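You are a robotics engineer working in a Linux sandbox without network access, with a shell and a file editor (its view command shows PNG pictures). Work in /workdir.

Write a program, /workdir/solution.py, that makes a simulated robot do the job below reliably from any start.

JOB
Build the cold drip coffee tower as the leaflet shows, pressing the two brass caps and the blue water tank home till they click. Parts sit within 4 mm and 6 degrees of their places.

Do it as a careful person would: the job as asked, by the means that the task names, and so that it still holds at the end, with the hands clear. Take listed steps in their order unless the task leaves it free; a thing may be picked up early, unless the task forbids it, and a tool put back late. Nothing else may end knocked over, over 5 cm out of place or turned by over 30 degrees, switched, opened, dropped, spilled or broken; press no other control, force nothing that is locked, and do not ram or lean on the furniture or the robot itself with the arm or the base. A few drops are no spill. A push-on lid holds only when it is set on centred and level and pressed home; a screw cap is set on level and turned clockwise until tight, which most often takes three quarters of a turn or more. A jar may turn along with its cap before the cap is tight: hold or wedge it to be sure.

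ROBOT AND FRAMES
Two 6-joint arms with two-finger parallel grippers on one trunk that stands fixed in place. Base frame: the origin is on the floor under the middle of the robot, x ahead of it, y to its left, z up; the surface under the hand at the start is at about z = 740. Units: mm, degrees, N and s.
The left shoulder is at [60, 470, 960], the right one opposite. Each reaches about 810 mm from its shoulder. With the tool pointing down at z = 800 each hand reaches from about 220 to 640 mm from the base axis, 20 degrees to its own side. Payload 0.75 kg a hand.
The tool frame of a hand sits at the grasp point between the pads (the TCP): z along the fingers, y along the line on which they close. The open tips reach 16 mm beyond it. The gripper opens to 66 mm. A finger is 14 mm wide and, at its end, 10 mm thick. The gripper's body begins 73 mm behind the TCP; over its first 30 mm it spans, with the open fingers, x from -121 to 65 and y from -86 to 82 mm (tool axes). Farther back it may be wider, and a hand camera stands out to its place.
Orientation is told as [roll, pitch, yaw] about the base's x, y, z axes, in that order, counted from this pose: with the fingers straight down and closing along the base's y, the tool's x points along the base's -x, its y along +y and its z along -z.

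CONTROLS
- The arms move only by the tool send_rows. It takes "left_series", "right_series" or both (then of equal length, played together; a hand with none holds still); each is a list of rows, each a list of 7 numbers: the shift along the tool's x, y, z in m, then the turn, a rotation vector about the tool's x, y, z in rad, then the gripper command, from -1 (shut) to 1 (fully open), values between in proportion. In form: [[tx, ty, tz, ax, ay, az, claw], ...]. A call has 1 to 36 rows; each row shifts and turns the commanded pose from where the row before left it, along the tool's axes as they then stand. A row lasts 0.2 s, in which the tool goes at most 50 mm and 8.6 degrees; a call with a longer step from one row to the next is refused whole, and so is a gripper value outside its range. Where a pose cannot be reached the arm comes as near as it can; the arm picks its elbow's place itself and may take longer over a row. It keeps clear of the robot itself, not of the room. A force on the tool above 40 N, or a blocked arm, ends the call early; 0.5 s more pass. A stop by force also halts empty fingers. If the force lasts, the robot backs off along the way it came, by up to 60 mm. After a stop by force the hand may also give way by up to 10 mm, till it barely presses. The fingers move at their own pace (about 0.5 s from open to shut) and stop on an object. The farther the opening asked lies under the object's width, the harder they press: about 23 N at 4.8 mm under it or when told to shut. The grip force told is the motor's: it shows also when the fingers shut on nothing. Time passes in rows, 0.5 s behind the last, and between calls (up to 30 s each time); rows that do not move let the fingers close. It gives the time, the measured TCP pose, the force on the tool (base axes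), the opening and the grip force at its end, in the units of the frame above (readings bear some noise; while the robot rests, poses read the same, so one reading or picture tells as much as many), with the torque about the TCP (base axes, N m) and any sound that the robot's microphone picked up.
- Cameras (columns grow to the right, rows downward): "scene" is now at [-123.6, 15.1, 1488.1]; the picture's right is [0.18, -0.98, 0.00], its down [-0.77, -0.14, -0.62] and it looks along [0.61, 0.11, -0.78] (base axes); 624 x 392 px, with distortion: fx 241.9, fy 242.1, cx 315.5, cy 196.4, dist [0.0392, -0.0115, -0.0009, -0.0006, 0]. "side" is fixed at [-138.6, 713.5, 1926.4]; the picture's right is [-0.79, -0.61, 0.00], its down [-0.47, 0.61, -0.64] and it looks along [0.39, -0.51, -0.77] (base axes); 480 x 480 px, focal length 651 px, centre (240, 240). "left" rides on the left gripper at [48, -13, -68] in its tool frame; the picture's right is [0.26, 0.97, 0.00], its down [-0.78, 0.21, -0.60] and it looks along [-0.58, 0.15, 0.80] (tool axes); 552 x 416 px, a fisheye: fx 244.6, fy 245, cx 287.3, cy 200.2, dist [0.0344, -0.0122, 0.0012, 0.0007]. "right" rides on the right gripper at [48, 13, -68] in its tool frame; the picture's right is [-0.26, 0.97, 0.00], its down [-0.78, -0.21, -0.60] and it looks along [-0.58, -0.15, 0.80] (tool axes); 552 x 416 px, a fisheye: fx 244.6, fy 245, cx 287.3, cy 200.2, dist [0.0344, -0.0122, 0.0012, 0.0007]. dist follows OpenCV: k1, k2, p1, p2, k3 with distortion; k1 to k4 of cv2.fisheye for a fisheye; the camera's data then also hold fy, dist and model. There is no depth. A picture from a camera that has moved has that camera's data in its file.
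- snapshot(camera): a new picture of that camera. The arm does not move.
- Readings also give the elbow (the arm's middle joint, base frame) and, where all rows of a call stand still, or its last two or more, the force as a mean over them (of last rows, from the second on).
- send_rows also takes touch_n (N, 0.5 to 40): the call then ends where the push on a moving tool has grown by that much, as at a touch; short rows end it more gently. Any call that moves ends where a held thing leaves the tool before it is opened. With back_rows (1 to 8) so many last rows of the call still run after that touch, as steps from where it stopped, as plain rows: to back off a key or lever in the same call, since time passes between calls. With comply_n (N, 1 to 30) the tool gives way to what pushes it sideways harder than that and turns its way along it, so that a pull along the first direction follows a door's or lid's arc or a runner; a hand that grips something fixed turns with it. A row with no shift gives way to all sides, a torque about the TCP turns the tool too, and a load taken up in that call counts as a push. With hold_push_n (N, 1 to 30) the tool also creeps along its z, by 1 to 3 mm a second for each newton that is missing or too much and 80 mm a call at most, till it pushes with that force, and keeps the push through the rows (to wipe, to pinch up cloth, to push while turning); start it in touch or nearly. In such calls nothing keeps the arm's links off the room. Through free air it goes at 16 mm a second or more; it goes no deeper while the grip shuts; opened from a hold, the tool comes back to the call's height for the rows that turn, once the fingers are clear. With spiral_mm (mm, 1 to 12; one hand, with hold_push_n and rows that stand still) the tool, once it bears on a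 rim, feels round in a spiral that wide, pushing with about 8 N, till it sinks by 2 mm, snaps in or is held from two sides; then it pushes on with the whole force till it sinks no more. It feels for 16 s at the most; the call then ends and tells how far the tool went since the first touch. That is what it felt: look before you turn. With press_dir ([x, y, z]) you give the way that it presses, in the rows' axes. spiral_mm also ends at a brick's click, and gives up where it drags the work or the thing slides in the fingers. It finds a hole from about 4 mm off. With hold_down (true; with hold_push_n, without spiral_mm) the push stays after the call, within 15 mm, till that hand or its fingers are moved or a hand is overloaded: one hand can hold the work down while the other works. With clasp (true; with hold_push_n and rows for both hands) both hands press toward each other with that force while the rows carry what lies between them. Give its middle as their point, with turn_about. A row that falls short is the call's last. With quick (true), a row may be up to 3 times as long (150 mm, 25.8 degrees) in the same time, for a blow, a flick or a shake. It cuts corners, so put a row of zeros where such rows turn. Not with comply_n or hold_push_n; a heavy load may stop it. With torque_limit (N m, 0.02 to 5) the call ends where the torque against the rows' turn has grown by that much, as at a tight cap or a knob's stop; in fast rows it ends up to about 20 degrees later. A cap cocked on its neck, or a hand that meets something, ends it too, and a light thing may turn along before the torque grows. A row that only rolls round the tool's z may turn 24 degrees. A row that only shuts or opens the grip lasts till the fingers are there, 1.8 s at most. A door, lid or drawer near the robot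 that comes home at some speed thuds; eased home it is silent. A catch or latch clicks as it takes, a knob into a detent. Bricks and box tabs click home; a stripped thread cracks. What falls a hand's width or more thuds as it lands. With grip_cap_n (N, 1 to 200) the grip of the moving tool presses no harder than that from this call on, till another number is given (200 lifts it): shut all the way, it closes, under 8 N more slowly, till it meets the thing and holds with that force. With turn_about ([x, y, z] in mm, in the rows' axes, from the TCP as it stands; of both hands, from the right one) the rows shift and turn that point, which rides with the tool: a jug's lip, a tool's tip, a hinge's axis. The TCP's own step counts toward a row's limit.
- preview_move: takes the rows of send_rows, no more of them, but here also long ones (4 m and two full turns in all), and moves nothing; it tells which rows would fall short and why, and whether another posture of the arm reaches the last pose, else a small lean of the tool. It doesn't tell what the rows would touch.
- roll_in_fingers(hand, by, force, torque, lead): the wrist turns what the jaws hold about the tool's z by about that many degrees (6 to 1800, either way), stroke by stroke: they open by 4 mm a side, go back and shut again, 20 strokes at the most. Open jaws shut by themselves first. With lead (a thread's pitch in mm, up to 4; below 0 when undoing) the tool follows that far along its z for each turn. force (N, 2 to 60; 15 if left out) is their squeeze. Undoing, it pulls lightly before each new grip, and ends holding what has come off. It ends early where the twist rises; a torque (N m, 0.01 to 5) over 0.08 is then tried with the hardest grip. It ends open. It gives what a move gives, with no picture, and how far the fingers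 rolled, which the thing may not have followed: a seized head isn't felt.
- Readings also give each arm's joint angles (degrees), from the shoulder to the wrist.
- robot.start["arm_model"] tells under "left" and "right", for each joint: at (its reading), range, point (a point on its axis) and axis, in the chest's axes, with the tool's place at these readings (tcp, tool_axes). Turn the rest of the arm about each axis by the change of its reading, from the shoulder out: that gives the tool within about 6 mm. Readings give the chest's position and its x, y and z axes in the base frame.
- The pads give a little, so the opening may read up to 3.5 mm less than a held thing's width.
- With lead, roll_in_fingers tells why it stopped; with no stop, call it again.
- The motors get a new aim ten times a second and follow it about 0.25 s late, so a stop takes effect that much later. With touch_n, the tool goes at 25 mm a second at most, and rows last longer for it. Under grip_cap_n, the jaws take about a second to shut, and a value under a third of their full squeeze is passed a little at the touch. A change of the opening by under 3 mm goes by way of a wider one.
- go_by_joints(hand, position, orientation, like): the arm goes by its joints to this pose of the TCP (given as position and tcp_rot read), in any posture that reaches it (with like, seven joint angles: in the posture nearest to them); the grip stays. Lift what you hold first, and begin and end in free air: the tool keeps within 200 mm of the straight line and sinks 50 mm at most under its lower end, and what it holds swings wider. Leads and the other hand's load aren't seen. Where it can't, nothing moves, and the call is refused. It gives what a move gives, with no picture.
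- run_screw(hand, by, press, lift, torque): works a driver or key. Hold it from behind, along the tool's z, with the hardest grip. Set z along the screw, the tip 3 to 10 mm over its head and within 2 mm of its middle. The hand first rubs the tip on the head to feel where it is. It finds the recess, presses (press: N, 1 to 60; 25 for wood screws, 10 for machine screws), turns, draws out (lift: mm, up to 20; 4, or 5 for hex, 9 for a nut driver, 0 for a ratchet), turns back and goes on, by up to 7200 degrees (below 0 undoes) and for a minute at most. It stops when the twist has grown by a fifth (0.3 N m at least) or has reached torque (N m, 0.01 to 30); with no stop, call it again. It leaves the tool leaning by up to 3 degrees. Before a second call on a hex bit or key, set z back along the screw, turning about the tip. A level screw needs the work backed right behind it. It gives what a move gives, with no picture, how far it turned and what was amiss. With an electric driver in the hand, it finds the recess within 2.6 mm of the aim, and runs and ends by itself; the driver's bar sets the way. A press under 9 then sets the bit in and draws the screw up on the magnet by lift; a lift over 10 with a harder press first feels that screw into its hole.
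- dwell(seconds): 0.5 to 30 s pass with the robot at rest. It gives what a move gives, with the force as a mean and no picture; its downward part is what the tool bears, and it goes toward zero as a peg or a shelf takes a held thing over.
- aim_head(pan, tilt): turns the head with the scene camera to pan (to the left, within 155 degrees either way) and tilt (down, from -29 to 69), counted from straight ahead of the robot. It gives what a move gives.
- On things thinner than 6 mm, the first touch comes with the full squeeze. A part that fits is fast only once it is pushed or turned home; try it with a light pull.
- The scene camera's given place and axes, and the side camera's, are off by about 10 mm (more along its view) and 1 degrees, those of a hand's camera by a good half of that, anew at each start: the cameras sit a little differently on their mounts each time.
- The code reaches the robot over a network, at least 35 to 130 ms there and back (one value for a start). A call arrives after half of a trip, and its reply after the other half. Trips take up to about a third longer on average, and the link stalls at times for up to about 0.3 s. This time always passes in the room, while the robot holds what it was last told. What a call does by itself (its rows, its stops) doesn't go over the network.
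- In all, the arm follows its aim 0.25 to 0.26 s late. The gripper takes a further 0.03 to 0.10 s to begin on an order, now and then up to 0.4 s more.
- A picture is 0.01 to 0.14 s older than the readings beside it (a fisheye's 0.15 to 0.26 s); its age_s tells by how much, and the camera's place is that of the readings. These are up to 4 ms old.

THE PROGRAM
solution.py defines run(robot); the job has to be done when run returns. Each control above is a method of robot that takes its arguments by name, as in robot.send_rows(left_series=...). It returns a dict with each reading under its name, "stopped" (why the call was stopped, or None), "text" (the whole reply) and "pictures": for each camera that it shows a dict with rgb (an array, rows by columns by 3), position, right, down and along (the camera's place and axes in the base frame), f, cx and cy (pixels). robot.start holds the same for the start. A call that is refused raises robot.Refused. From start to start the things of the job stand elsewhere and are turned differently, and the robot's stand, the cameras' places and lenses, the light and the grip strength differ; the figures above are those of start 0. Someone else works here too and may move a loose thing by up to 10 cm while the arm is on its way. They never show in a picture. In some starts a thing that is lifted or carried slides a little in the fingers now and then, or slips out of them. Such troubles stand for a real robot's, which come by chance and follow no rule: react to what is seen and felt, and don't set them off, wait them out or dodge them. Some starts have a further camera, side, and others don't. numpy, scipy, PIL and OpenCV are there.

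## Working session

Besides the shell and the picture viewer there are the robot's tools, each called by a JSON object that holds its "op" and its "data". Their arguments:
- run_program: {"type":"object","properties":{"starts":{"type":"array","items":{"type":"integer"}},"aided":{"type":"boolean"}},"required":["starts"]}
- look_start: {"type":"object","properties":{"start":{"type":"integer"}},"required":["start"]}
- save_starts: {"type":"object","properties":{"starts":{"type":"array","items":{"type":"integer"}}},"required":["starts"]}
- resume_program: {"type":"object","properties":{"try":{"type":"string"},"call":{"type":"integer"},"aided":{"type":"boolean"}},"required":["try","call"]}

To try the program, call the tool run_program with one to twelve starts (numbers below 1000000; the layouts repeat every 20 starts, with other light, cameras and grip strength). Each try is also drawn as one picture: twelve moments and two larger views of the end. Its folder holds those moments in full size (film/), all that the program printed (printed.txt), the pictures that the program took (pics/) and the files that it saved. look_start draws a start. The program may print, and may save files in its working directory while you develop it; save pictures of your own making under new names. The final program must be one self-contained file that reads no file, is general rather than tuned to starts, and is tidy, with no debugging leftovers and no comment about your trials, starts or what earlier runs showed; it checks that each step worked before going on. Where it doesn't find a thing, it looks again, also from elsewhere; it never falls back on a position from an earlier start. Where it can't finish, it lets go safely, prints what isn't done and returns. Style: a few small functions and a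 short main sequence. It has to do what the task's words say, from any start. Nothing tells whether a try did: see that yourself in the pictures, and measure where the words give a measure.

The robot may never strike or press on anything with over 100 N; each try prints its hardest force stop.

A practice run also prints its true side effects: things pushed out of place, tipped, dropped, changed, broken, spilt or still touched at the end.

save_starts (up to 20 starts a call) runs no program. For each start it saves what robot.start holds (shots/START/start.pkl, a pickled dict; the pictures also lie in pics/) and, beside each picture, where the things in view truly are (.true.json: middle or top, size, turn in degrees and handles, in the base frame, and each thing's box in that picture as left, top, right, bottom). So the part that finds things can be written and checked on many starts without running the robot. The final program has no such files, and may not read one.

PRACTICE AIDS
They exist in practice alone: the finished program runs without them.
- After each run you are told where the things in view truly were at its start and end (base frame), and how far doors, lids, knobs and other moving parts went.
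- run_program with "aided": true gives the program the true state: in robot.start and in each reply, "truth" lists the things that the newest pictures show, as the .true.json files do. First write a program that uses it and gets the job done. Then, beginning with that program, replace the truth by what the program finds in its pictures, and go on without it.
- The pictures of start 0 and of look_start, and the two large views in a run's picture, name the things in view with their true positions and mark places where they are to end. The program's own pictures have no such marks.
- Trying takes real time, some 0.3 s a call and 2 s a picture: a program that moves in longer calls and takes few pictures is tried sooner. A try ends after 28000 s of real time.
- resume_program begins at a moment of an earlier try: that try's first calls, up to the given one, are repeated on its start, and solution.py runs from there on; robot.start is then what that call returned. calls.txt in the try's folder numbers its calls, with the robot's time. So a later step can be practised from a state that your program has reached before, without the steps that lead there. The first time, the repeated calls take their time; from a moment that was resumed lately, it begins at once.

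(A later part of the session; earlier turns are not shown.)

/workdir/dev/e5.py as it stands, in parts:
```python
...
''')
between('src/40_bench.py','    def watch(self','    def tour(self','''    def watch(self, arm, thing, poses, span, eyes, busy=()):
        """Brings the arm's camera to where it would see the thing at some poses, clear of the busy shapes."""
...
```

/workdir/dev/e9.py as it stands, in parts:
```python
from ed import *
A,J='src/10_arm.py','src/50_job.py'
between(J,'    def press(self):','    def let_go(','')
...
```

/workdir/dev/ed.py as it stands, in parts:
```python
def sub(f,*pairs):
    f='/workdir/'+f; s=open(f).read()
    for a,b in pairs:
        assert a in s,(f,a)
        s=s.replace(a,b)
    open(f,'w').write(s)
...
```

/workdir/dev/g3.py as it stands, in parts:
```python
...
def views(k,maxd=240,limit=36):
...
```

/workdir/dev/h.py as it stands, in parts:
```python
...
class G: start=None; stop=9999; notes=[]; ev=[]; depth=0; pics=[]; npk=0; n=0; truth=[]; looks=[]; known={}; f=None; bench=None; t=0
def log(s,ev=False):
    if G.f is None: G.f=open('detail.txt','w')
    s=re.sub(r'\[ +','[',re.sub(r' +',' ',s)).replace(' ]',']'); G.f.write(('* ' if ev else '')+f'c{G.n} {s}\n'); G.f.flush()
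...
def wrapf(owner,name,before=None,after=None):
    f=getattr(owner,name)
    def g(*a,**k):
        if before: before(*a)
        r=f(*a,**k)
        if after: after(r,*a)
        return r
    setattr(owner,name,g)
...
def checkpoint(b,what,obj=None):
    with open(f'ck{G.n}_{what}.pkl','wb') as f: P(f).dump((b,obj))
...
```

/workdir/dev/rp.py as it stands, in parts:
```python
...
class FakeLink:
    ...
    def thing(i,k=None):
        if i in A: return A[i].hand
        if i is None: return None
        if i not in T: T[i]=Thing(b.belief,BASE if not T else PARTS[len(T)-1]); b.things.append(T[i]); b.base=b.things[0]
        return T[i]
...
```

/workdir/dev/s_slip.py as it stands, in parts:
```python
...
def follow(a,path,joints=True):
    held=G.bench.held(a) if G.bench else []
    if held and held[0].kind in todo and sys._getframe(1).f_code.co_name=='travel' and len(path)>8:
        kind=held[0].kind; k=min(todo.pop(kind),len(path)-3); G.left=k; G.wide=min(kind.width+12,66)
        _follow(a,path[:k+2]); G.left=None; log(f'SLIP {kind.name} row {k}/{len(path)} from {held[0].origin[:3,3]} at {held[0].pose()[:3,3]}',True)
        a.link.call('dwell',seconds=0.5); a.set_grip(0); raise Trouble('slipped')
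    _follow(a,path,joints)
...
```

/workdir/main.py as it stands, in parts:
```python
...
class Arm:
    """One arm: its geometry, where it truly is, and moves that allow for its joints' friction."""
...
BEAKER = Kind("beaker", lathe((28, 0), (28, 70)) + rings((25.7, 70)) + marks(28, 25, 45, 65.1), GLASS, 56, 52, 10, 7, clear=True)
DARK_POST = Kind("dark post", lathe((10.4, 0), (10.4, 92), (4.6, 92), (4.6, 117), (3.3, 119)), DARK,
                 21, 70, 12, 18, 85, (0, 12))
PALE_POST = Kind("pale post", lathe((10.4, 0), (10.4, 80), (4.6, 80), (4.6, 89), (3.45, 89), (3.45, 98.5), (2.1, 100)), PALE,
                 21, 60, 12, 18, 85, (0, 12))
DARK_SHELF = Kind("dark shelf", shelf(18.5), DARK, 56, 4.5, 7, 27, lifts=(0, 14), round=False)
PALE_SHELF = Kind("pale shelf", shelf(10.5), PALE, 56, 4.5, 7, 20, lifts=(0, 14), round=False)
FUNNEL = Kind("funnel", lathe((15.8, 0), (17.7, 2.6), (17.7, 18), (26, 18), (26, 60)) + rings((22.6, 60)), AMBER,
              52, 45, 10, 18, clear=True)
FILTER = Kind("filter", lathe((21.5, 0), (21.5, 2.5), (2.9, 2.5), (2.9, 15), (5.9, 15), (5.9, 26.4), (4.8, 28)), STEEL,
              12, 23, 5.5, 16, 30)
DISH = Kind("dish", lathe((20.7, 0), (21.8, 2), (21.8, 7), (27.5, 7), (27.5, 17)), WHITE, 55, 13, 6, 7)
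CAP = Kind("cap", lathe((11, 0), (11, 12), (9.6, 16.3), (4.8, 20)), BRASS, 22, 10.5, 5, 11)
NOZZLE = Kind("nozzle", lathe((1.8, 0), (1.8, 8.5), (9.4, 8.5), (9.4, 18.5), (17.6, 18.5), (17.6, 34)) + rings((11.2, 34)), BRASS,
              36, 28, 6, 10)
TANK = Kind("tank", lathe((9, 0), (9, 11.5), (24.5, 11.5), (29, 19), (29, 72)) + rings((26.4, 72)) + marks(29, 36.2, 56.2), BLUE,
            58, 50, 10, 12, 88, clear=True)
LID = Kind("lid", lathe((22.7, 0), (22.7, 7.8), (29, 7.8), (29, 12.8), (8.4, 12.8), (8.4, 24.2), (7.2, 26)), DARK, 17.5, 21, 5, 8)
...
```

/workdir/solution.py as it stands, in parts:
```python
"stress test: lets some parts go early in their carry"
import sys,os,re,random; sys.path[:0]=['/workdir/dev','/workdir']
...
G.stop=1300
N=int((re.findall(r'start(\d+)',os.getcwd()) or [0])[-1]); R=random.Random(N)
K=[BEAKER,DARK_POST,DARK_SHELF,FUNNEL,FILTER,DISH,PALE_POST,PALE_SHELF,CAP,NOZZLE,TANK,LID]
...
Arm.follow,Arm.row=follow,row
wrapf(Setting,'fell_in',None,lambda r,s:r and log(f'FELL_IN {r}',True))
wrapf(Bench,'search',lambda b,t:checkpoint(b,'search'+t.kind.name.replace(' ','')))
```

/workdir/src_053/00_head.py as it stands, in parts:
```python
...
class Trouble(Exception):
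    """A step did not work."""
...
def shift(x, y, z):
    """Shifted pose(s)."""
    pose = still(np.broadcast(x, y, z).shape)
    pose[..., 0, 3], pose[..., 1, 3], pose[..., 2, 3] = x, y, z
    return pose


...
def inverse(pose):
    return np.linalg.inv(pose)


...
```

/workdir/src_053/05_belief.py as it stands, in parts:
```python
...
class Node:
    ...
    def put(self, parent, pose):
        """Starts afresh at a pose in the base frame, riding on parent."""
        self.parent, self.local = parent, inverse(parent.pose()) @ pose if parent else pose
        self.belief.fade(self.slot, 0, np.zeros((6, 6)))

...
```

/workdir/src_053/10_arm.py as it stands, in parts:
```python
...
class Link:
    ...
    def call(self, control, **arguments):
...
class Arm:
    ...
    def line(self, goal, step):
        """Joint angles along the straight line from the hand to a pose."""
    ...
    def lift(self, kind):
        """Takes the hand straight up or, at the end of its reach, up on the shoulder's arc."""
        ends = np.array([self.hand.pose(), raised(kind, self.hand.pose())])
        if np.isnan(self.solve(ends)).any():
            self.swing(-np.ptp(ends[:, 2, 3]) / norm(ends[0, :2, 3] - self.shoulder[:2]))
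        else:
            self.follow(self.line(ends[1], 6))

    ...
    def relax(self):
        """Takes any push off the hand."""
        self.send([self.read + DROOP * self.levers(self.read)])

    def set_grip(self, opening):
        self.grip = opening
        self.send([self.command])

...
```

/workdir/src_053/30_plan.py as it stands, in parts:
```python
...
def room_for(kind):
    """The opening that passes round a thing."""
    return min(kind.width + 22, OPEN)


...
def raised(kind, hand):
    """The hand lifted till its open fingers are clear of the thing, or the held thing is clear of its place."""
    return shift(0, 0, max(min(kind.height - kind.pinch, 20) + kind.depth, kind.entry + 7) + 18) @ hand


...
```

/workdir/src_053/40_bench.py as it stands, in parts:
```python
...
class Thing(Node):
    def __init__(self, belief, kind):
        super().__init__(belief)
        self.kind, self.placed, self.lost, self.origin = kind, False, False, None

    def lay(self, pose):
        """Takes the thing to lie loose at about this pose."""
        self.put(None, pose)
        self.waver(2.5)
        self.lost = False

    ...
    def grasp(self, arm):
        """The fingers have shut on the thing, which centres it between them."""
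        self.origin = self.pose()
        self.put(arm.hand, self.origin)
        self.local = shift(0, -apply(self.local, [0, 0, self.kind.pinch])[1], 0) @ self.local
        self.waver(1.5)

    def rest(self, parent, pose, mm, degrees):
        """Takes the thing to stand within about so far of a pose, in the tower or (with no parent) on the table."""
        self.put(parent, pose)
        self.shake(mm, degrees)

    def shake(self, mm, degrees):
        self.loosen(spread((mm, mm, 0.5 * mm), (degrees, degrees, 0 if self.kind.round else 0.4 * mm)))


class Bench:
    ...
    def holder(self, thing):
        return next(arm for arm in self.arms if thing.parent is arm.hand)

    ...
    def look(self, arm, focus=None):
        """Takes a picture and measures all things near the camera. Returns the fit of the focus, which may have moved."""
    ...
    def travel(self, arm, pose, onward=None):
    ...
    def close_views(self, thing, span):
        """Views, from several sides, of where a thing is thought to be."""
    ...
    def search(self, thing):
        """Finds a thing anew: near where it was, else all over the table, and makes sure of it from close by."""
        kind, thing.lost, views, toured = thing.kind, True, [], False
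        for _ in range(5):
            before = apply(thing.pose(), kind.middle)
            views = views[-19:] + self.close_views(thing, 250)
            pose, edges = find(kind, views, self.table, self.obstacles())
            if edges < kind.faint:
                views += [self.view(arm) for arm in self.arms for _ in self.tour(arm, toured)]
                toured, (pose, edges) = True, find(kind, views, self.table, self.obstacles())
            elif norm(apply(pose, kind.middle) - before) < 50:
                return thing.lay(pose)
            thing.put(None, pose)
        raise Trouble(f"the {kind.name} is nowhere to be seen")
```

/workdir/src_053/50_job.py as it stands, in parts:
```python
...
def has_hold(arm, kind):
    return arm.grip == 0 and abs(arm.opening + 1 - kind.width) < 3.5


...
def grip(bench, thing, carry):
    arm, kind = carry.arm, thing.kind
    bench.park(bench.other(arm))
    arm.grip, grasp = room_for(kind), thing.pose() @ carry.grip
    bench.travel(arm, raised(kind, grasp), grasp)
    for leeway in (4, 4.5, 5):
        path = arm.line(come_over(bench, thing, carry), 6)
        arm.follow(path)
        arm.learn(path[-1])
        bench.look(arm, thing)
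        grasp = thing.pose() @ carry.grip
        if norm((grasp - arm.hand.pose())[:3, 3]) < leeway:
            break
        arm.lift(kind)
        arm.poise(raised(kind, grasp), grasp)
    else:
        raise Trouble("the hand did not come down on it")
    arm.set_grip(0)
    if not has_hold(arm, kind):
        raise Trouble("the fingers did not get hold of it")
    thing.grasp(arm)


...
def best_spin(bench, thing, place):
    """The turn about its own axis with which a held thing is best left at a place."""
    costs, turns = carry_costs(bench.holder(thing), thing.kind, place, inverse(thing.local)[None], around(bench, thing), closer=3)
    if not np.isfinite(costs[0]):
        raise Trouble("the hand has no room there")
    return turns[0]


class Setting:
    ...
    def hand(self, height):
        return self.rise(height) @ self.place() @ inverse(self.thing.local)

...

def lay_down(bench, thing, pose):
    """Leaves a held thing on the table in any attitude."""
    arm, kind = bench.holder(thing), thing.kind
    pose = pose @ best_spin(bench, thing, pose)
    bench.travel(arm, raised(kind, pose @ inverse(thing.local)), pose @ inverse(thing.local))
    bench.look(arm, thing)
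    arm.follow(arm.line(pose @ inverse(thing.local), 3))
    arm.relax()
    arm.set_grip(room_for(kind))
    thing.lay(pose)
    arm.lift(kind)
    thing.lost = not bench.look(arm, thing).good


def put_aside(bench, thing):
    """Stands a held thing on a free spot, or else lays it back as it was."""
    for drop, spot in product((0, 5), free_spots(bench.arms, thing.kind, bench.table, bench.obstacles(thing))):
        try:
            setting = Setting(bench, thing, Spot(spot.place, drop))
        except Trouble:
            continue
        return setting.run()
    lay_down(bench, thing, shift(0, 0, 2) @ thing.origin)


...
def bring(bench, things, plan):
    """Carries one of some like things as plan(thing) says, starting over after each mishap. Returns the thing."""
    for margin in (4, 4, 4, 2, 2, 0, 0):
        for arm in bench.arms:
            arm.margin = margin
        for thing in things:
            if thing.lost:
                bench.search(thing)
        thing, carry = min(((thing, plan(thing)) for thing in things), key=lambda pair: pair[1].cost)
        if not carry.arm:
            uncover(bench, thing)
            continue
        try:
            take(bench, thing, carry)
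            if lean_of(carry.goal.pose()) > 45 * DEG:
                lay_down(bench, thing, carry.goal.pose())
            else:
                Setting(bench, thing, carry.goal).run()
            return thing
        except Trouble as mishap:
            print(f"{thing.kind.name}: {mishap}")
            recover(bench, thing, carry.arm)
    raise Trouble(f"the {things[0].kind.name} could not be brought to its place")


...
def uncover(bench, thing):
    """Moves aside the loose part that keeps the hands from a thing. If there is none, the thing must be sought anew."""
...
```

View /workdir/v/a.png

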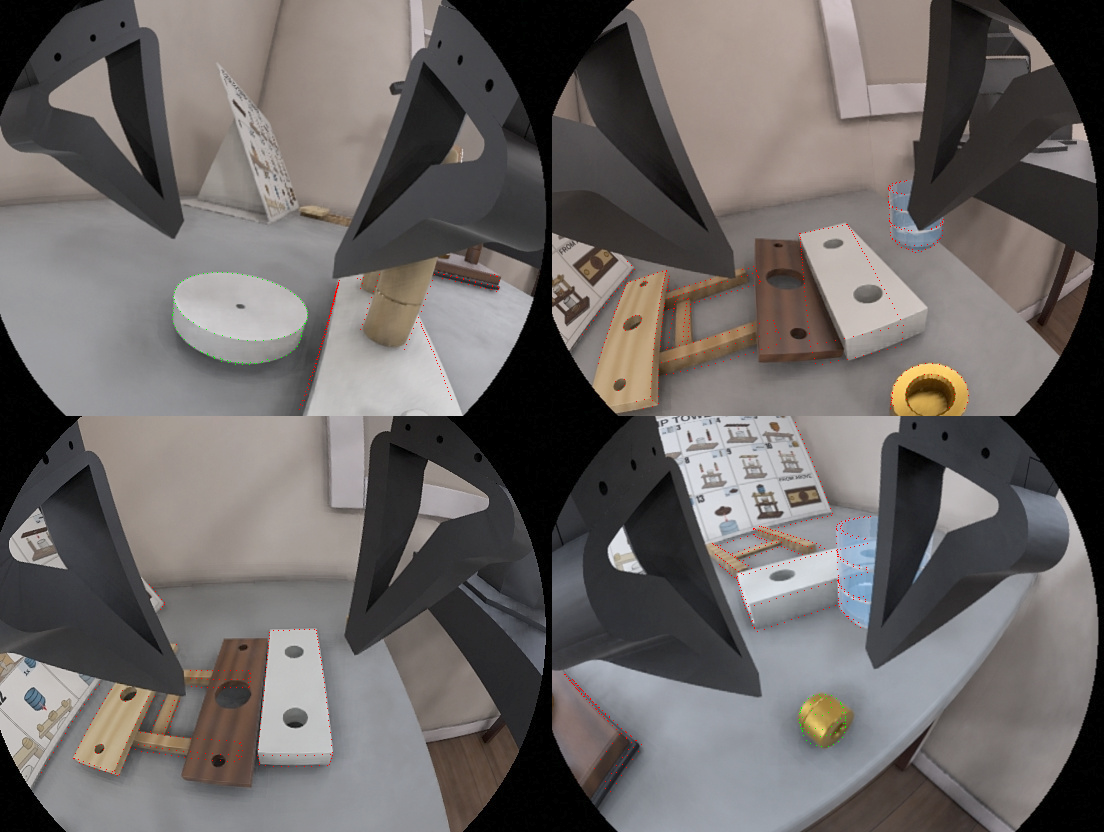

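```bash
cd /workdir/dev; export OPENBLAS_NUM_THREADS=1; python3 - <<'E'
from ed import *
sub('src/40_bench.py',
 ("views = views[-19:] + self.close_views(thing, 250)","views = views[-19:] + self.close_views(thing, min(6 * kind.size, 250))"),
 ("self.kind, self.placed, self.lost, self.origin = kind, False, False, None","self.kind, self.placed, self.lost, self.grasped_at = kind, False, False, None"),
 ("""        self.origin = self.pose()
        self.put(arm.hand, self.origin)
""","""        self.grasped_at = arm.hand.pose()
        self.put(arm.hand, self.pose())
"""))
sub('src/50_job.py',
 ("""    if not has_hold(arm, kind):
        raise Trouble("the fingers did not get hold of it")
""","""    thing.lost = not has_hold(arm, kind)
    if thing.lost:
        raise Trouble("the fingers did not get hold of it")
"""),
 ('''def lay_down(bench, thing, pose):
    """Leaves a held thing on the table in any attitude."""
    arm, kind = bench.holder(thing), thing.kind
    pose = pose @ best_spin(bench, thing, pose)
    bench.travel(arm, raised(kind, pose @ inverse(thing.local)), pose @ inverse(thing.local))
    bench.look(arm, thing)
    arm.follow(arm.line(pose @ inverse(thing.local), 3))
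    arm.relax()
    arm.set_grip(room_for(kind))
    thing.lay(pose)
    arm.lift(kind)
    thing.lost = not bench.look(arm, thing).good


def put_aside(bench, thing):
    """Stands a held thing on a free spot, or else lays it back as it was."""
''','''def leave_at(bench, thing, hand):
    """Lowers the hand to a pose, and there lets go of the thing that it holds."""
    arm, kind = bench.holder(thing), thing.kind
    bench.travel(arm, raised(kind, hand), hand)
    bench.look(arm, thing)
    arm.follow(arm.line(hand, 3))
    arm.relax()
    arm.set_grip(room_for(kind))
    thing.lay(hand @ thing.local)
    arm.lift(kind)


def lay_down(bench, thing, pose):
    """Leaves a held thing on the table in any attitude."""
    arm = bench.holder(thing)
    leave_at(bench, thing, pose @ best_spin(bench, thing, pose) @ inverse(thing.local))
    thing.lost = not bench.look(arm, thing).good


def put_aside(bench, thing):
    """Stands a held thing on a free spot, or else leaves it where it was taken."""
'''),
 ("""    lay_down(bench, thing, shift(0, 0, 2) @ thing.origin)
""","""    leave_at(bench, thing, shift(0, 0, 2) @ thing.grasped_at)
    thing.lost = True
"""),
 ("    for margin in (4, 4, 4, 2, 2, 0, 0):\n","    for attempt, margin in enumerate((4, 4, 4, 4, 2, 2, 0, 0)):\n"),
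 ("        if not carry.arm:\n            uncover(bench, thing)\n","        if not carry.arm or (attempt == 2 and thing.parent is None):\n            uncover(bench, thing)\n"))
E
cd ..; grep -n "origin" src/*.py dev/s_*.py dev/h.py dev/x_*.py | cut -c1-140; cat src/05_belief.py | sed -n 25,60p
```

```text
dev/s_slip.py:14:        _follow(a,path[:k+2]); G.left=None; log(f'SLIP {kind.name} row {k}/{len(path)} from {held[0].origin[:3,3]} at {held
        gain = cross @ inverse(np.eye(6) + information @ slopes @ cross)
        self.cov -= gain @ information @ cross.T
        self.cov = (self.cov + self.cov.T) / 2
        for nudge, step in zip(self.nudges, (gain @ pull).reshape(-1, 6)):
            nudge(step)


class Node:
    """An uncertain pose, told from its parent's (or from the base frame)."""

    def __init__(self, belief, parent=None, local=np.eye(4), deviations=np.zeros(6)):
        self.belief, self.parent, self.local = belief, parent, local
        self.slot = belief.add(self.nudge, deviations)

    def nudge(self, step):
        self.local = self.local @ twist(step)

    def pose(self):
        return self.parent.pose() @ self.local if self.parent else self.local

    def slopes(self):
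        """This pose's twist, in the base frame, for each of the belief's numbers."""
        slopes = self.parent.slopes() if self.parent else np.zeros((6, len(self.belief.cov)))
        slopes[:, self.slot] += adjoint(self.pose())
        return slopes

    def put(self, parent, pose):
        """Starts afresh at a pose in the base frame, riding on parent."""
        self.parent, self.local = parent, inverse(parent.pose()) @ pose if parent else pose
        self.belief.fade(self.slot, 0, np.zeros((6, 6)))

    def loosen(self, deviations, about=None):
        """Adds doubt, told in the axes of a pose (if none: in level axes at the thing's own place)."""
        pose = self.pose()
        about = shift(*pose[:3, 3]) if about is None else about
        self.belief.fade(self.slot, 1, adjoint(inverse(pose) @ about) * deviations)
```

```bash
cd /workdir/dev; export OPENBLAS_NUM_THREADS=1; python3 - <<'E'
from ed import *
sub('src/40_bench.py',
 ("""        self.put(parent, pose)
        self.shake(mm, degrees)
""","""        self.put(parent, pose)
        self.shake(mm, degrees)
        self.lost = False
"""))
E
cat > s_slip.py <<'E'
"stress test: lets some parts go early in their carry"
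import sys,os,re,random; sys.path[:0]=['/workdir/dev','/workdir']
import h
from h import *
G.stop=1400
N=int((re.findall(r'start(\d+)',os.getcwd()) or [0])[-1]); R=random.Random(N)
K=[BEAKER,DARK_POST,DARK_SHELF,FUNNEL,FILTER,DISH,PALE_POST,PALE_SHELF,NOZZLE,TANK,LID]
todo={K[(N+4*j)%11]:R.randint(2,6) for j in range(3)}; todo[CAP]=R.randint(5,8)
_follow,_row=Arm.follow,Arm.row
def follow(a,path,joints=True):
    held=G.bench.held(a) if G.bench else []
    if held and held[0].kind in todo and sys._getframe(1).f_code.co_name=='travel' and len(path)>8:
        kind=held[0].kind; k=min(todo.pop(kind),len(path)-3); G.left=k; G.wide=min(kind.width+12,66)
        try: _follow(a,path[:k+2])
        finally: G.left=None; log(f'SLIP {kind.name} row {k}/{len(path)} from {held[0].grasped_at[:3,3]} at {held[0].pose()[:3,3]}',True)
        a.link.call('dwell',seconds=0.5); a.set_grip(0); raise Trouble('slipped')
    _follow(a,path,joints)
def row(a,pose):
    if getattr(G,'left',None) is not None:
        G.left-=1
        if G.left<=0: a.grip=G.wide
    return _row(a,pose)
Arm.follow,Arm.row=follow,row
wrapf(Setting,'fell_in',None,lambda r,s:r and log(f'FELL_IN {r}',True))
wrapf(main,'uncover',lambda b,t:log(f'UNCOVER {t.kind.name}',True))
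wrapf(main,'leave_at',lambda b,t,hd:log(f'LEAVE_AT {t.kind.name} by {sys._getframe(2).f_code.co_name}',True))
wrapf(Bench,'search',lambda b,t:checkpoint(b,'search'+t.kind.name.replace(' ','')))
E
cd ..; python3 build.py; cp dev/s_slip.py solution.py; python3 -c "import main"
```

```text
(no output)
```

{"op": "run_program", "data": {"starts": [480,481,482,483,484,485,486,487,488,489,490,491], "aided": true}}

```text
start 480: the program ran to its end; ended at 1437 s after 767 calls; force stops 0; side effects: none; picture: runs/055_start480/film.png
truly, at the start (base frame, mm): coffee tower base middle [426.0, -60.0, 759.0], turned -90.0 degrees; dark tower post middle [630.0, 231.0, 811.0], turned -80.0 degrees; pale tower post middle [650.0, 117.0, 802.0], turned -80.0 degrees; dark tower post middle [640.0, 174.0, 811.0], turned -80.0 degrees; pale tower post middle [660.0, 60.0, 802.0], turned -80.0 degrees; dark tower shelf middle [504.0, -349.0, 758.0], turned -90.0 degrees; pale tower shelf middle [594.0, -349.0, 758.0], turned -90.0 degrees; small glass beaker middle [313.0, -185.0, 775.0], turned 157.0 degrees; amber coffee funnel middle [355.0, 420.0, 770.0], turned -51.0 degrees; steel filter disc middle [348.0, 276.0, 754.0], turned -102.0 degrees; white drip dish middle [535.0, 8.0, 748.0], turned 24.0 degrees; brass drip nozzle middle [358.0, -313.0, 753.0], turned 148.0 degrees; wooden tank lid middle [553.0, 127.0, 753.0], turned -175.0 degrees; brass post cap middle [310.0, -64.0, 750.0], turned -24.0 degrees; brass post cap middle [596.0, -111.0, 750.0], turned 174.0 degrees; blue water tank middle [272.0, -365.0, 768.0], turned -112.0 degrees
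truly, at the end (base frame, mm): coffee tower base middle [426.0, -60.0, 759.0], turned -90.0 degrees; dark tower post middle [426.0, 12.0, 819.0], turned -87.0 degrees; pale tower post middle [426.0, 12.0, 911.0], turned -103.0 degrees; dark tower post middle [426.0, -132.0, 819.0], turned -121.0 degrees; pale tower post middle [426.0, -132.0, 911.0], turned -95.0 degrees; dark tower shelf middle [426.0, -60.0, 856.0], turned -90.0 degrees; pale tower shelf middle [426.0, -60.0, 945.0], turned -90.0 degrees; small glass beaker middle [426.0, -61.0, 795.0], turned -150.0 degrees; amber coffee funnel middle [427.0, -59.0, 873.0], turned 169.0 degrees; steel filter disc middle [428.0, -58.0, 880.0], turned 145.0 degrees; white drip dish middle [427.0, -59.0, 904.0], turned 47.0 degrees; brass drip nozzle middle [425.0, -59.0, 948.0], turned 78.0 degrees; wooden tank lid middle [426.0, -59.0, 1033.0], turned 140.0 degrees; brass post cap middle [426.0, 12.0, 960.0], turned -7.0 degrees; brass post cap middle [426.0, -132.0, 960.0], turned 170.0 degrees; blue water tank middle [425.0, -59.0, 991.0], turned 58.0 degrees

start 481: the program ran to its end; ended at 1498 s after 833 calls; force stops 0; side effects: none; picture: runs/055_start481/film.png
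truly, at the start (base frame, mm): coffee tower base middle [369.0, 48.0, 759.0], turned -89.0 degrees; dark tower post middle [684.0, 284.0, 811.0], turned -115.0 degrees; pale tower post middle [635.0, 179.0, 802.0], turned -115.0 degrees; dark tower post middle [660.0, 232.0, 811.0], turned -115.0 degrees; pale tower post middle [611.0, 127.0, 802.0], turned -115.0 degrees; dark tower shelf middle [472.0, -329.0, 758.0], turned -85.0 degrees; pale tower shelf middle [561.0, -321.0, 758.0], turned -85.0 degrees; small glass beaker middle [395.0, -154.0, 775.0], turned -90.0 degrees; amber coffee funnel middle [586.0, 22.0, 770.0], turned 172.0 degrees; steel filter disc middle [379.0, 245.0, 754.0], turned -4.0 degrees; white drip dish middle [314.0, -152.0, 748.0], turned -92.0 degrees; brass drip nozzle middle [502.0, -97.0, 757.0], turned 140.0 degrees; wooden tank lid middle [482.0, 254.0, 753.0], turned 80.0 degrees; brass post cap middle [530.0, 79.0, 750.0], turned 172.0 degrees; brass post cap middle [493.0, -153.0, 750.0], turned 77.0 degrees; blue water tank middle [287.0, -288.0, 776.0], turned -41.0 degrees
truly, at the end (base frame, mm): coffee tower base middle [369.0, 48.0, 759.0], turned -89.0 degrees; dark tower post middle [367.0, 120.0, 819.0], turned -127.0 degrees; pale tower post middle [367.0, 120.0, 911.0], turned -114.0 degrees; dark tower post middle [370.0, -24.0, 819.0], turned -145.0 degrees; pale tower post middle [370.0, -24.0, 911.0], turned -149.0 degrees; dark tower shelf middle [369.0, 47.0, 856.0], turned -89.0 degrees; pale tower shelf middle [369.0, 49.0, 945.0], turned -89.0 degrees; small glass beaker middle [368.0, 48.0, 795.0], turned -66.0 degrees; amber coffee funnel middle [369.0, 47.0, 873.0], turned 145.0 degrees; steel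 filter disc middle [368.0, 46.0, 880.0], turned -25.0 degrees; white drip dish middle [369.0, 47.0, 904.0], turned -84.0 degrees; brass drip nozzle middle [369.0, 49.0, 948.0], turned 162.0 degrees; wooden tank lid middle [370.0, 49.0, 1033.0], turned 52.0 degrees; brass post cap middle [370.0, -24.0, 960.0], turned -39.0 degrees; brass post cap middle [367.0, 120.0, 960.0], turned 11.0 degrees; blue water tank middle [369.0, 49.0, 991.0], turned 83.0 degrees

start 482: the program ran to its end; ended at 995 s after 460 calls; force stops 0; side effects: none; picture: runs/055_start482/film.png
truly, at the start (base frame, mm): coffee tower base middle [536.0, -26.0, 759.0], turned 87.0 degrees; dark tower post middle [664.0, 318.0, 811.0], turned -90.0 degrees; pale tower post middle [663.0, 202.0, 802.0], turned -90.0 degrees; dark tower post middle [663.0, 260.0, 811.0], turned -90.0 degrees; pale tower post middle [662.0, 144.0, 802.0], turned -90.0 degrees; dark tower shelf middle [480.0, -345.0, 758.0], turned -87.0 degrees; pale tower shelf middle [570.0, -340.0, 758.0], turned -87.0 degrees; small glass beaker middle [429.0, 243.0, 775.0], turned -88.0 degrees; amber coffee funnel middle [509.0, 401.0, 770.0], turned 64.0 degrees; steel filter disc middle [413.0, 79.0, 754.0], turned 26.0 degrees; white drip dish middle [407.0, -48.0, 748.0], turned -135.0 degrees; brass drip nozzle middle [304.0, -147.0, 757.0], turned -41.0 degrees; wooden tank lid middle [325.0, 264.0, 753.0], turned -134.0 degrees; brass post cap middle [421.0, -188.0, 750.0], turned -24.0 degrees; brass post cap middle [325.0, -378.0, 750.0], turned 104.0 degrees; blue water tank middle [287.0, -66.0, 776.0], turned -26.0 degrees
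truly, at the end (base frame, mm): coffee tower base middle [536.0, -26.0, 759.0], turned 87.0 degrees; dark tower post middle [532.0, -98.0, 819.0], turned -74.0 degrees; pale tower post middle [772.0, 245.0, 751.0], turned 151.0 degrees; dark tower post middle [540.0, 46.0, 820.0], turned -95.0 degrees; pale tower post middle [532.0, -98.0, 911.0], turned -77.0 degrees; dark tower shelf middle [536.0, -26.0, 856.0], turned -94.0 degrees; pale tower shelf middle [570.0, -340.0, 758.0], turned -87.0 degrees; small glass beaker middle [537.0, -27.0, 795.0], turned -15.0 degrees; amber coffee funnel middle [536.0, -26.0, 873.0], turned 114.0 degrees; steel filter disc middle [535.0, -27.0, 880.0], turned 11.0 degrees; white drip dish middle [536.0, -26.0, 904.0], turned -171.0 degrees; brass drip nozzle middle [304.0, -147.0, 757.0], turned -41.0 degrees; wooden tank lid middle [325.0, 264.0, 753.0], turned -134.0 degrees; brass post cap middle [421.0, -188.0, 750.0], turned -24.0 degrees; brass post cap middle [325.0, -378.0, 750.0], turned 104.0 degrees; blue water tank middle [287.0, -66.0, 776.0], turned -26.0 degrees

start 483: the program ran to its end; ended at 1409 s after 747 calls; force stops 0; side effects: none; picture: runs/055_start483/film.png
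truly, at the start (base frame, mm): coffee tower base middle [431.0, -85.0, 759.0], turned 108.0 degrees; dark tower post middle [579.0, 371.0, 811.0], turned -119.0 degrees; pale tower post middle [523.0, 269.0, 802.0], turned -119.0 degrees; dark tower post middle [551.0, 320.0, 811.0], turned -119.0 degrees; pale tower post middle [496.0, 218.0, 802.0], turned -119.0 degrees; dark tower shelf middle [469.0, -317.0, 758.0], turned -96.0 degrees; pale tower shelf middle [558.0, -326.0, 758.0], turned -96.0 degrees; small glass beaker middle [482.0, 103.0, 775.0], turned 5.0 degrees; amber coffee funnel middle [340.0, 415.0, 770.0], turned -98.0 degrees; steel filter disc middle [312.0, 279.0, 754.0], turned -18.0 degrees; white drip dish middle [386.0, 276.0, 748.0], turned 95.0 degrees; brass drip nozzle middle [291.0, 4.0, 757.0], turned 1.0 degrees; wooden tank lid middle [333.0, 170.0, 753.0], turned 106.0 degrees; brass post cap middle [588.0, -44.0, 750.0], turned 158.0 degrees; brass post cap middle [595.0, -92.0, 750.0], turned 96.0 degrees; blue water tank middle [365.0, -487.0, 776.0], turned -175.0 degrees
truly, at the end (base frame, mm): coffee tower base middle [431.0, -85.0, 759.0], turned 108.0 degrees; dark tower post middle [453.0, -154.0, 819.0], turned -89.0 degrees; pale tower post middle [454.0, -154.0, 911.0], turned -60.0 degrees; dark tower post middle [409.0, -17.0, 819.0], turned -104.0 degrees; pale tower post middle [409.0, -17.0, 911.0], turned -148.0 degrees; dark tower shelf middle [432.0, -85.0, 856.0], turned -72.0 degrees; pale tower shelf middle [432.0, -86.0, 945.0], turned -72.0 degrees; small glass beaker middle [431.0, -87.0, 795.0], turned -31.0 degrees; amber coffee funnel middle [432.0, -86.0, 873.0], turned -40.0 degrees;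 steel filter disc middle [432.0, -86.0, 880.0], turned 61.0 degrees; white drip dish middle [431.0, -87.0, 904.0], turned 171.0 degrees; brass drip nozzle middle [433.0, -86.0, 948.0], turned -3.0 degrees; wooden tank lid middle [434.0, -86.0, 1033.0], turned 142.0 degrees; brass post cap middle [454.0, -154.0, 960.0], turned -174.0 degrees; brass post cap middle [409.0, -17.0, 960.0], turned 77.0 degrees; blue water tank middle [433.0, -86.0, 991.0], turned -101.0 degrees

start 484: the program ran to its end; ended at 1457 s after 804 calls; force stops 0; side effects: none; picture: runs/055_start484/film.png
truly, at the start (base frame, mm): coffee tower base middle [452.0, -145.0, 759.0], turned -23.0 degrees; dark tower post middle [622.0, 316.0, 811.0], turned -92.0 degrees; pale tower post middle [619.0, 200.0, 802.0], turned -92.0 degrees; dark tower post middle [620.0, 258.0, 811.0], turned -92.0 degrees; pale tower post middle [617.0, 142.0, 802.0], turned -92.0 degrees; dark tower shelf middle [498.0, -365.0, 758.0], turned -97.0 degrees; pale tower shelf middle [588.0, -376.0, 758.0], turned -97.0 degrees; small glass beaker middle [355.0, 316.0, 775.0], turned -78.0 degrees; amber coffee funnel middle [440.0, 262.0, 770.0], turned -170.0 degrees; steel filter disc middle [483.0, 65.0, 754.0], turned 10.0 degrees; white drip dish middle [634.0, -43.0, 748.0], turned 25.0 degrees; brass drip nozzle middle [305.0, -307.0, 757.0], turned -115.0 degrees; wooden tank lid middle [420.0, 159.0, 753.0], turned -180.0 degrees; brass post cap middle [307.0, -372.0, 750.0], turned 45.0 degrees; brass post cap middle [333.0, -13.0, 750.0], turned -130.0 degrees; blue water tank middle [284.0, -468.0, 768.0], turned 107.0 degrees
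truly, at the end (base frame, mm): coffee tower base middle [452.0, -145.0, 759.0], turned -23.0 degrees; dark tower post middle [518.0, -173.0, 819.0], turned -116.0 degrees; pale tower post middle [518.0, -173.0, 911.0], turned -130.0 degrees; dark tower post middle [386.0, -116.0, 819.0], turned -110.0 degrees; pale tower post middle [386.0, -116.0, 911.0], turned -127.0 degrees; dark tower shelf middle [452.0, -145.0, 856.0], turned 157.0 degrees; pale tower shelf middle [453.0, -145.0, 945.0], turned 157.0 degrees; small glass beaker middle [452.0, -146.0, 795.0], turned 146.0 degrees; amber coffee funnel middle [453.0, -146.0, 873.0], turned 53.0 degrees; steel filter disc middle [454.0, -146.0, 880.0], turned 0.0 degrees; white drip dish middle [454.0, -147.0, 904.0], turned 16.0 degrees; brass drip nozzle middle [453.0, -145.0, 948.0], turned -101.0 degrees; wooden tank lid middle [454.0, -146.0, 1033.0], turned 165.0 degrees; brass post cap middle [386.0, -116.0, 960.0], turned 54.0 degrees; brass post cap middle [518.0, -173.0, 960.0], turned -164.0 degrees; blue water tank middle [453.0, -145.0, 991.0], turned 56.0 degrees

start 485: the program ran to its end; ended at 1978 s after 895 calls; force stops 0; side effects: tower long0 on the floor; picture: runs/055_start485/film.png
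truly, at the start (base frame, mm): coffee tower base middle [481.0, -160.0, 759.0], turned 177.0 degrees; dark tower post middle [692.0, 313.0, 811.0], turned -119.0 degrees; pale tower post middle [636.0, 212.0, 802.0], turned -119.0 degrees; dark tower post middle [664.0, 263.0, 811.0], turned -119.0 degrees; pale tower post middle [608.0, 161.0, 802.0], turned -119.0 degrees; dark tower shelf middle [496.0, -399.0, 758.0], turned -79.0 degrees; pale tower shelf middle [584.0, -381.0, 758.0], turned -79.0 degrees; small glass beaker middle [642.0, 23.0, 775.0], turned -4.0 degrees; amber coffee funnel middle [384.0, 60.0, 770.0], turned 152.0 degrees; steel filter disc middle [401.0, 212.0, 754.0], turned -42.0 degrees; white drip dish middle [488.0, 74.0, 748.0], turned 22.0 degrees; brass drip nozzle middle [306.0, -277.0, 757.0], turned -122.0 degrees; wooden tank lid middle [464.0, 297.0, 753.0], turned 67.0 degrees; brass post cap middle [318.0, -137.0, 750.0], turned 56.0 degrees; brass post cap middle [412.0, -13.0, 750.0], turned 51.0 degrees; blue water tank middle [349.0, -477.0, 776.0], turned 12.0 degrees
truly, at the end (base frame, mm): coffee tower base middle [481.0, -160.0, 759.0], turned 177.0 degrees; dark tower post middle [279.0, -4.0, 34.0], turned 50.0 degrees; pale tower post middle [636.0, 213.0, 802.0], turned -119.0 degrees; dark tower post middle [553.0, -163.0, 819.0], turned -127.0 degrees; pale tower post middle [608.0, 162.0, 802.0], turned -119.0 degrees; dark tower shelf middle [496.0, -399.0, 758.0], turned -79.0 degrees; pale tower shelf middle [584.0, -381.0, 758.0], turned -79.0 degrees; small glass beaker middle [481.0, -161.0, 795.0], turned -37.0 degrees; amber coffee funnel middle [384.0, 60.0, 770.0], turned 152.0 degrees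; steel filter disc middle [401.0, 212.0, 754.0], turned -42.0 degrees; white drip dish middle [488.0, 74.0, 748.0], turned 22.0 degrees; brass drip nozzle middle [306.0, -277.0, 757.0], turned -122.0 degrees; wooden tank lid middle [464.0, 297.0, 753.0], turned 67.0 degrees; brass post cap middle [318.0, -137.0, 750.0], turned 56.0 degrees; brass post cap middle [412.0, -13.0, 750.0], turned 51.0 degrees; blue water tank middle [349.0, -477.0, 776.0], turned 12.0 degrees

start 486: the program ran to its end; ended at 1413 s after 718 calls; force stops 0; side effects: none; picture: runs/055_start486/film.png
truly, at the start (base frame, mm): coffee tower base middle [428.0, -21.0, 759.0], turned -85.0 degrees; dark tower post middle [483.0, 314.0, 811.0], turned -89.0 degrees; pale tower post middle [485.0, 198.0, 802.0], turned -89.0 degrees; dark tower post middle [484.0, 256.0, 811.0], turned -89.0 degrees; pale tower post middle [486.0, 140.0, 802.0], turned -89.0 degrees; dark tower shelf middle [489.0, -367.0, 758.0], turned -96.0 degrees; pale tower shelf middle [578.0, -375.0, 758.0], turned -96.0 degrees; small glass beaker middle [579.0, 43.0, 775.0], turned 31.0 degrees; amber coffee funnel middle [386.0, 157.0, 770.0], turned 57.0 degrees; steel filter disc middle [335.0, 409.0, 754.0], turned 61.0 degrees; white drip dish middle [636.0, 233.0, 748.0], turned 168.0 degrees; brass drip nozzle middle [304.0, -86.0, 757.0], turned 102.0 degrees; wooden tank lid middle [468.0, 443.0, 753.0], turned -12.0 degrees; brass post cap middle [323.0, 79.0, 750.0], turned -162.0 degrees; brass post cap middle [401.0, -430.0, 750.0], turned -22.0 degrees; blue water tank middle [284.0, -369.0, 768.0], turned -33.0 degrees
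truly, at the end (base frame, mm): coffee tower base middle [428.0, -21.0, 759.0], turned -85.0 degrees; dark tower post middle [434.0, -93.0, 819.0], turned -69.0 degrees; pale tower post middle [814.0, -2.0, 751.0], turned -42.0 degrees; dark tower post middle [422.0, 51.0, 820.0], turned -93.0 degrees; pale tower post middle [434.0, -93.0, 911.0], turned -45.0 degrees; dark tower shelf middle [427.0, -21.0, 857.0], turned -85.0 degrees; pale tower shelf middle [578.0, -375.0, 758.0], turned -96.0 degrees; small glass beaker middle [428.0, -22.0, 795.0], turned 26.0 degrees; amber coffee funnel middle [428.0, -21.0, 873.0], turned 44.0 degrees; steel filter disc middle [428.0, -20.0, 880.0], turned -68.0 degrees; white drip dish middle [429.0, -21.0, 904.0], turned 133.0 degrees; brass drip nozzle middle [304.0, -86.0, 757.0], turned 102.0 degrees; wooden tank lid middle [468.0, 443.0, 753.0], turned -12.0 degrees; brass post cap middle [323.0, 79.0, 750.0], turned -162.0 degrees; brass post cap middle [401.0, -430.0, 750.0], turned -22.0 degrees; blue water tank middle [284.0, -369.0, 768.0], turned -33.0 degrees

start 487: the program ran to its end; ended at 1686 s after 843 calls; force stops 0; side effects: none; picture: runs/055_start487/film.png
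truly, at the start (base frame, mm): coffee tower base middle [457.0, -102.0, 759.0], turned -162.0 degrees; dark tower post middle [485.0, 223.0, 811.0], turned -125.0 degrees; pale tower post middle [419.0, 128.0, 802.0], turned -125.0 degrees; dark tower post middle [452.0, 175.0, 811.0], turned -125.0 degrees; pale tower post middle [386.0, 80.0, 802.0], turned -125.0 degrees; dark tower shelf middle [496.0, -371.0, 758.0], turned -92.0 degrees; pale tower shelf middle [586.0, -374.0, 758.0], turned -92.0 degrees; small glass beaker middle [598.0, 172.0, 775.0], turned -78.0 degrees; amber coffee funnel middle [296.0, -33.0, 770.0], turned 93.0 degrees; steel filter disc middle [578.0, 358.0, 754.0], turned 108.0 degrees; white drip dish middle [638.0, 61.0, 748.0], turned -53.0 degrees; brass drip nozzle middle [302.0, -421.0, 757.0], turned -179.0 degrees; wooden tank lid middle [410.0, 324.0, 753.0], turned 91.0 degrees; brass post cap middle [427.0, 11.0, 750.0], turned 162.0 degrees; brass post cap middle [558.0, 55.0, 750.0], turned 35.0 degrees; blue water tank middle [391.0, -484.0, 776.0], turned 73.0 degrees
truly, at the end (base frame, mm): coffee tower base middle [457.0, -102.0, 759.0], turned -162.0 degrees; dark tower post middle [389.0, -125.0, 819.0], turned -63.0 degrees; pale tower post middle [526.0, -80.0, 911.0], turned -165.0 degrees; dark tower post middle [526.0, -80.0, 819.0], turned -54.0 degrees; pale tower post middle [389.0, -125.0, 911.0], turned -139.0 degrees; dark tower shelf middle [458.0, -102.0, 856.0], turned -162.0 degrees; pale tower shelf middle [458.0, -102.0, 945.0], turned -162.0 degrees; small glass beaker middle [458.0, -104.0, 795.0], turned -45.0 degrees; amber coffee funnel middle [459.0, -101.0, 873.0], turned 83.0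 degrees; steel filter disc middle [459.0, -101.0, 880.0], turned 13.0 degrees; white drip dish middle [458.0, -101.0, 904.0], turned -69.0 degrees; brass drip nozzle middle [458.0, -102.0, 948.0], turned -145.0 degrees; wooden tank lid middle [458.0, -102.0, 1033.0], turned 173.0 degrees; brass post cap middle [526.0, -80.0, 960.0], turned -114.0 degrees; brass post cap middle [389.0, -125.0, 960.0], turned 39.0 degrees; blue water tank middle [458.0, -102.0, 991.0], turned 118.0 degrees

start 488: the program ran to its end; ended at 1778 s after 856 calls; force stops 0; side effects: tower valve on the floor; picture: runs/055_start488/film.png
truly, at the start (base frame, mm): coffee tower base middle [420.0, -103.0, 759.0], turned 82.0 degrees; dark tower post middle [616.0, 314.0, 811.0], turned -74.0 degrees; pale tower post middle [648.0, 202.0, 802.0], turned -74.0 degrees; dark tower post middle [632.0, 258.0, 811.0], turned -74.0 degrees; pale tower post middle [663.0, 146.0, 802.0], turned -74.0 degrees; dark tower shelf middle [485.0, -367.0, 758.0], turned -96.0 degrees; pale tower shelf middle [575.0, -376.0, 758.0], turned -96.0 degrees; small glass beaker middle [365.0, 147.0, 775.0], turned 152.0 degrees; amber coffee funnel middle [397.0, 331.0, 770.0], turned 145.0 degrees; steel filter disc middle [377.0, 55.0, 754.0], turned 123.0 degrees; white drip dish middle [465.0, 206.0, 748.0], turned -13.0 degrees; brass drip nozzle middle [309.0, -119.0, 757.0], turned 59.0 degrees; wooden tank lid middle [561.0, 46.0, 753.0], turned 178.0 degrees; brass post cap middle [341.0, -488.0, 750.0], turned -37.0 degrees; brass post cap middle [564.0, -28.0, 750.0], turned 150.0 degrees; blue water tank middle [291.0, -296.0, 776.0], turned -40.0 degrees
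truly, at the end (base frame, mm): coffee tower base middle [420.0, -103.0, 759.0], turned 82.0 degrees; dark tower post middle [410.0, -175.0, 820.0], turned 42.0 degrees; pale tower post middle [431.0, -32.0, 911.0], turned -99.0 degrees; dark tower post middle [431.0, -32.0, 820.0], turned -87.0 degrees; pale tower post middle [410.0, -175.0, 911.0], turned -138.0 degrees; dark tower shelf middle [421.0, -104.0, 857.0], turned -98.0 degrees; pale tower shelf middle [420.0, -104.0, 946.0], turned -99.0 degrees; small glass beaker middle [421.0, -103.0, 795.0], turned 78.0 degrees; amber coffee funnel middle [422.0, -104.0, 873.0], turned 7.0 degrees; steel filter disc middle [422.0, -104.0, 880.0], turned 156.0 degrees; white drip dish middle [422.0, -105.0, 905.0], turned -133.0 degrees; brass drip nozzle middle [191.0, -381.0, 13.0], turned 166.0 degrees; wooden tank lid middle [561.0, 46.0, 753.0], turned 178.0 degrees; brass post cap middle [431.0, -32.0, 960.0], turned 97.0 degrees; brass post cap middle [410.0, -175.0, 960.0], turned 24.0 degrees; blue water tank middle [291.0, -296.0, 776.0], turned -40.0 degrees

start 489: the program ran to its end; ended at 1796 s after 918 calls; force stops 0; side effects: tower cap1 on the floor; picture: runs/055_start489/film.png
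truly, at the start (base frame, mm): coffee tower base middle [473.0, -77.0, 759.0], turned -179.0 degrees; dark tower post middle [384.0, 205.0, 811.0], turned -89.0 degrees; pale tower post middle [387.0, 89.0, 802.0], turned -89.0 degrees; dark tower post middle [386.0, 147.0, 811.0], turned -89.0 degrees; pale tower post middle [389.0, 31.0, 802.0], turned -89.0 degrees; dark tower shelf middle [457.0, -480.0, 758.0], turned -97.0 degrees; pale tower shelf middle [546.0, -490.0, 758.0], turned -97.0 degrees; small glass beaker middle [283.0, 196.0, 775.0], turned 116.0 degrees; amber coffee funnel middle [306.0, 54.0, 770.0], turned -128.0 degrees; steel filter disc middle [437.0, 328.0, 754.0], turned -37.0 degrees; white drip dish middle [616.0, 188.0, 748.0], turned -97.0 degrees; brass drip nozzle middle [533.0, -222.0, 757.0], turned 171.0 degrees; wooden tank lid middle [264.0, -69.0, 753.0], turned 73.0 degrees; brass post cap middle [295.0, -181.0, 750.0], turned 147.0 degrees; brass post cap middle [402.0, -335.0, 750.0], turned 92.0 degrees; blue water tank middle [428.0, -264.0, 776.0], turned -16.0 degrees
truly, at the end (base frame, mm): coffee tower base middle [473.0, -77.0, 759.0], turned -179.0 degrees; dark tower post middle [545.0, -76.0, 819.0], turned 4.0 degrees; pale tower post middle [401.0, -78.0, 911.0], turned -98.0 degrees; dark tower post middle [401.0, -78.0, 820.0], turned -89.0 degrees; pale tower post middle [546.0, -76.0, 911.0], turned -101.0 degrees; dark tower shelf middle [474.0, -77.0, 856.0], turned -180.0 degrees; pale tower shelf middle [473.0, -76.0, 946.0], turned 1.0 degrees; small glass beaker middle [474.0, -77.0, 795.0], turned 151.0 degrees; amber coffee funnel middle [474.0, -77.0, 873.0], turned -133.0 degrees; steel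 filter disc middle [474.0, -77.0, 880.0], turned -57.0 degrees; white drip dish middle [475.0, -77.0, 904.0], turned -150.0 degrees; brass drip nozzle middle [533.0, -222.0, 757.0], turned 171.0 degrees; wooden tank lid middle [264.0, -69.0, 753.0], turned 73.0 degrees; brass post cap middle [546.0, -76.0, 960.0], turned 41.0 degrees; brass post cap middle [-346.0, -396.0, 11.0], turned -172.0 degrees; blue water tank middle [300.0, 28.0, 776.0], turned 4.0 degrees

start 490: the program ran to its end; ended at 1395 s after 772 calls; force stops 0; side effects: none; picture: runs/055_start490/film.png
truly, at the start (base frame, mm): coffee tower base middle [384.0, -84.0, 759.0], turned 34.0 degrees; dark tower post middle [570.0, 326.0, 811.0], turned -90.0 degrees; pale tower post middle [570.0, 210.0, 802.0], turned -90.0 degrees; dark tower post middle [570.0, 268.0, 811.0], turned -90.0 degrees; pale tower post middle [570.0, 152.0, 802.0], turned -90.0 degrees; dark tower shelf middle [503.0, -358.0, 758.0], turned -89.0 degrees; pale tower shelf middle [593.0, -357.0, 758.0], turned -89.0 degrees; small glass beaker middle [379.0, 316.0, 775.0], turned 123.0 degrees; amber coffee funnel middle [365.0, 129.0, 770.0], turned -30.0 degrees; steel filter disc middle [451.0, 99.0, 754.0], turned -20.0 degrees; white drip dish middle [547.0, 81.0, 748.0], turned 88.0 degrees; brass drip nozzle middle [485.0, -225.0, 757.0], turned 165.0 degrees; wooden tank lid middle [676.0, 200.0, 753.0], turned 129.0 degrees; brass post cap middle [564.0, -11.0, 750.0], turned -91.0 degrees; brass post cap middle [350.0, -224.0, 750.0], turned 23.0 degrees; blue water tank middle [329.0, -361.0, 776.0], turned 105.0 degrees
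truly, at the end (base frame, mm): coffee tower base middle [384.0, -84.0, 759.0], turned 34.0 degrees; dark tower post middle [443.0, -44.0, 819.0], turned -143.0 degrees; pale tower post middle [443.0, -44.0, 911.0], turned -125.0 degrees; dark tower post middle [324.0, -124.0, 819.0], turned -101.0 degrees; pale tower post middle [324.0, -125.0, 911.0], turned -115.0 degrees; dark tower shelf middle [384.0, -84.0, 856.0], turned -146.0 degrees; pale tower shelf middle [384.0, -84.0, 945.0], turned -146.0 degrees; small glass beaker middle [384.0, -85.0, 795.0], turned 162.0 degrees; amber coffee funnel middle [385.0, -84.0, 873.0], turned -39.0 degrees; steel filter disc middle [384.0, -86.0, 880.0], turned -16.0 degrees; white drip dish middle [384.0, -85.0, 904.0], turned 27.0 degrees; brass drip nozzle middle [383.0, -84.0, 948.0], turned -164.0 degrees; wooden tank lid middle [383.0, -84.0, 1033.0], turned 75.0 degrees; brass post cap middle [324.0, -125.0, 960.0], turned -106.0 degrees; brass post cap middle [443.0, -44.0, 960.0], turned 73.0 degrees; blue water tank middle [383.0, -84.0, 991.0], turned 131.0 degrees

start 491: the program ran to its end; ended at 531 s after 207 calls; force stops 0; side effects: none; picture: runs/055_start491/film.png
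truly, at the start (base frame, mm): coffee tower base middle [431.0, -59.0, 759.0], turned 176.0 degrees; dark tower post middle [666.0, 286.0, 811.0], turned -106.0 degrees; pale tower post middle [634.0, 174.0, 802.0], turned -106.0 degrees; dark tower post middle [650.0, 230.0, 811.0], turned -106.0 degrees; pale tower post middle [618.0, 119.0, 802.0], turned -106.0 degrees; dark tower shelf middle [538.0, -414.0, 758.0], turned -90.0 degrees; pale tower shelf middle [628.0, -415.0, 758.0], turned -90.0 degrees; small glass beaker middle [618.0, -138.0, 775.0], turned 136.0 degrees; amber coffee funnel middle [392.0, 388.0, 770.0], turned 90.0 degrees; steel filter disc middle [483.0, 352.0, 754.0], turned 35.0 degrees; white drip dish middle [592.0, -13.0, 748.0], turned -21.0 degrees; brass drip nozzle middle [450.0, -249.0, 757.0], turned -76.0 degrees; wooden tank lid middle [470.0, 184.0, 753.0], turned 73.0 degrees; brass post cap middle [402.0, -183.0, 750.0], turned 104.0 degrees; brass post cap middle [451.0, -169.0, 750.0], turned -67.0 degrees; blue water tank middle [628.0, -228.0, 776.0], turned -101.0 degrees
truly, at the end (base frame, mm): coffee tower base middle [431.0, -59.0, 759.0], turned 176.0 degrees; dark tower post middle [666.0, 286.0, 811.0], turned -106.0 degrees; pale tower post middle [634.0, 174.0, 802.0], turned -106.0 degrees; dark tower post middle [650.0, 230.0, 811.0], turned -106.0 degrees; pale tower post middle [618.0, 119.0, 802.0], turned -106.0 degrees; dark tower shelf middle [538.0, -414.0, 758.0], turned -90.0 degrees; pale tower shelf middle [628.0, -415.0, 758.0], turned -90.0 degrees; small glass beaker middle [567.0, -206.0, 768.0], turned 157.0 degrees; amber coffee funnel middle [392.0, 388.0, 770.0], turned 90.0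 degrees; steel filter disc middle [483.0, 352.0, 754.0], turned 35.0 degrees; white drip dish middle [633.0, -64.0, 748.0], turned -19.0 degrees; brass drip nozzle middle [450.0, -249.0, 757.0], turned -76.0 degrees; wooden tank lid middle [470.0, 184.0, 753.0], turned 73.0 degrees; brass post cap middle [402.0, -183.0, 750.0], turned 104.0 degrees; brass post cap middle [451.0, -169.0, 750.0], turned -67.0 degrees; blue water tank middle [372.0, 90.0, 776.0], turned -40.0 degrees
```

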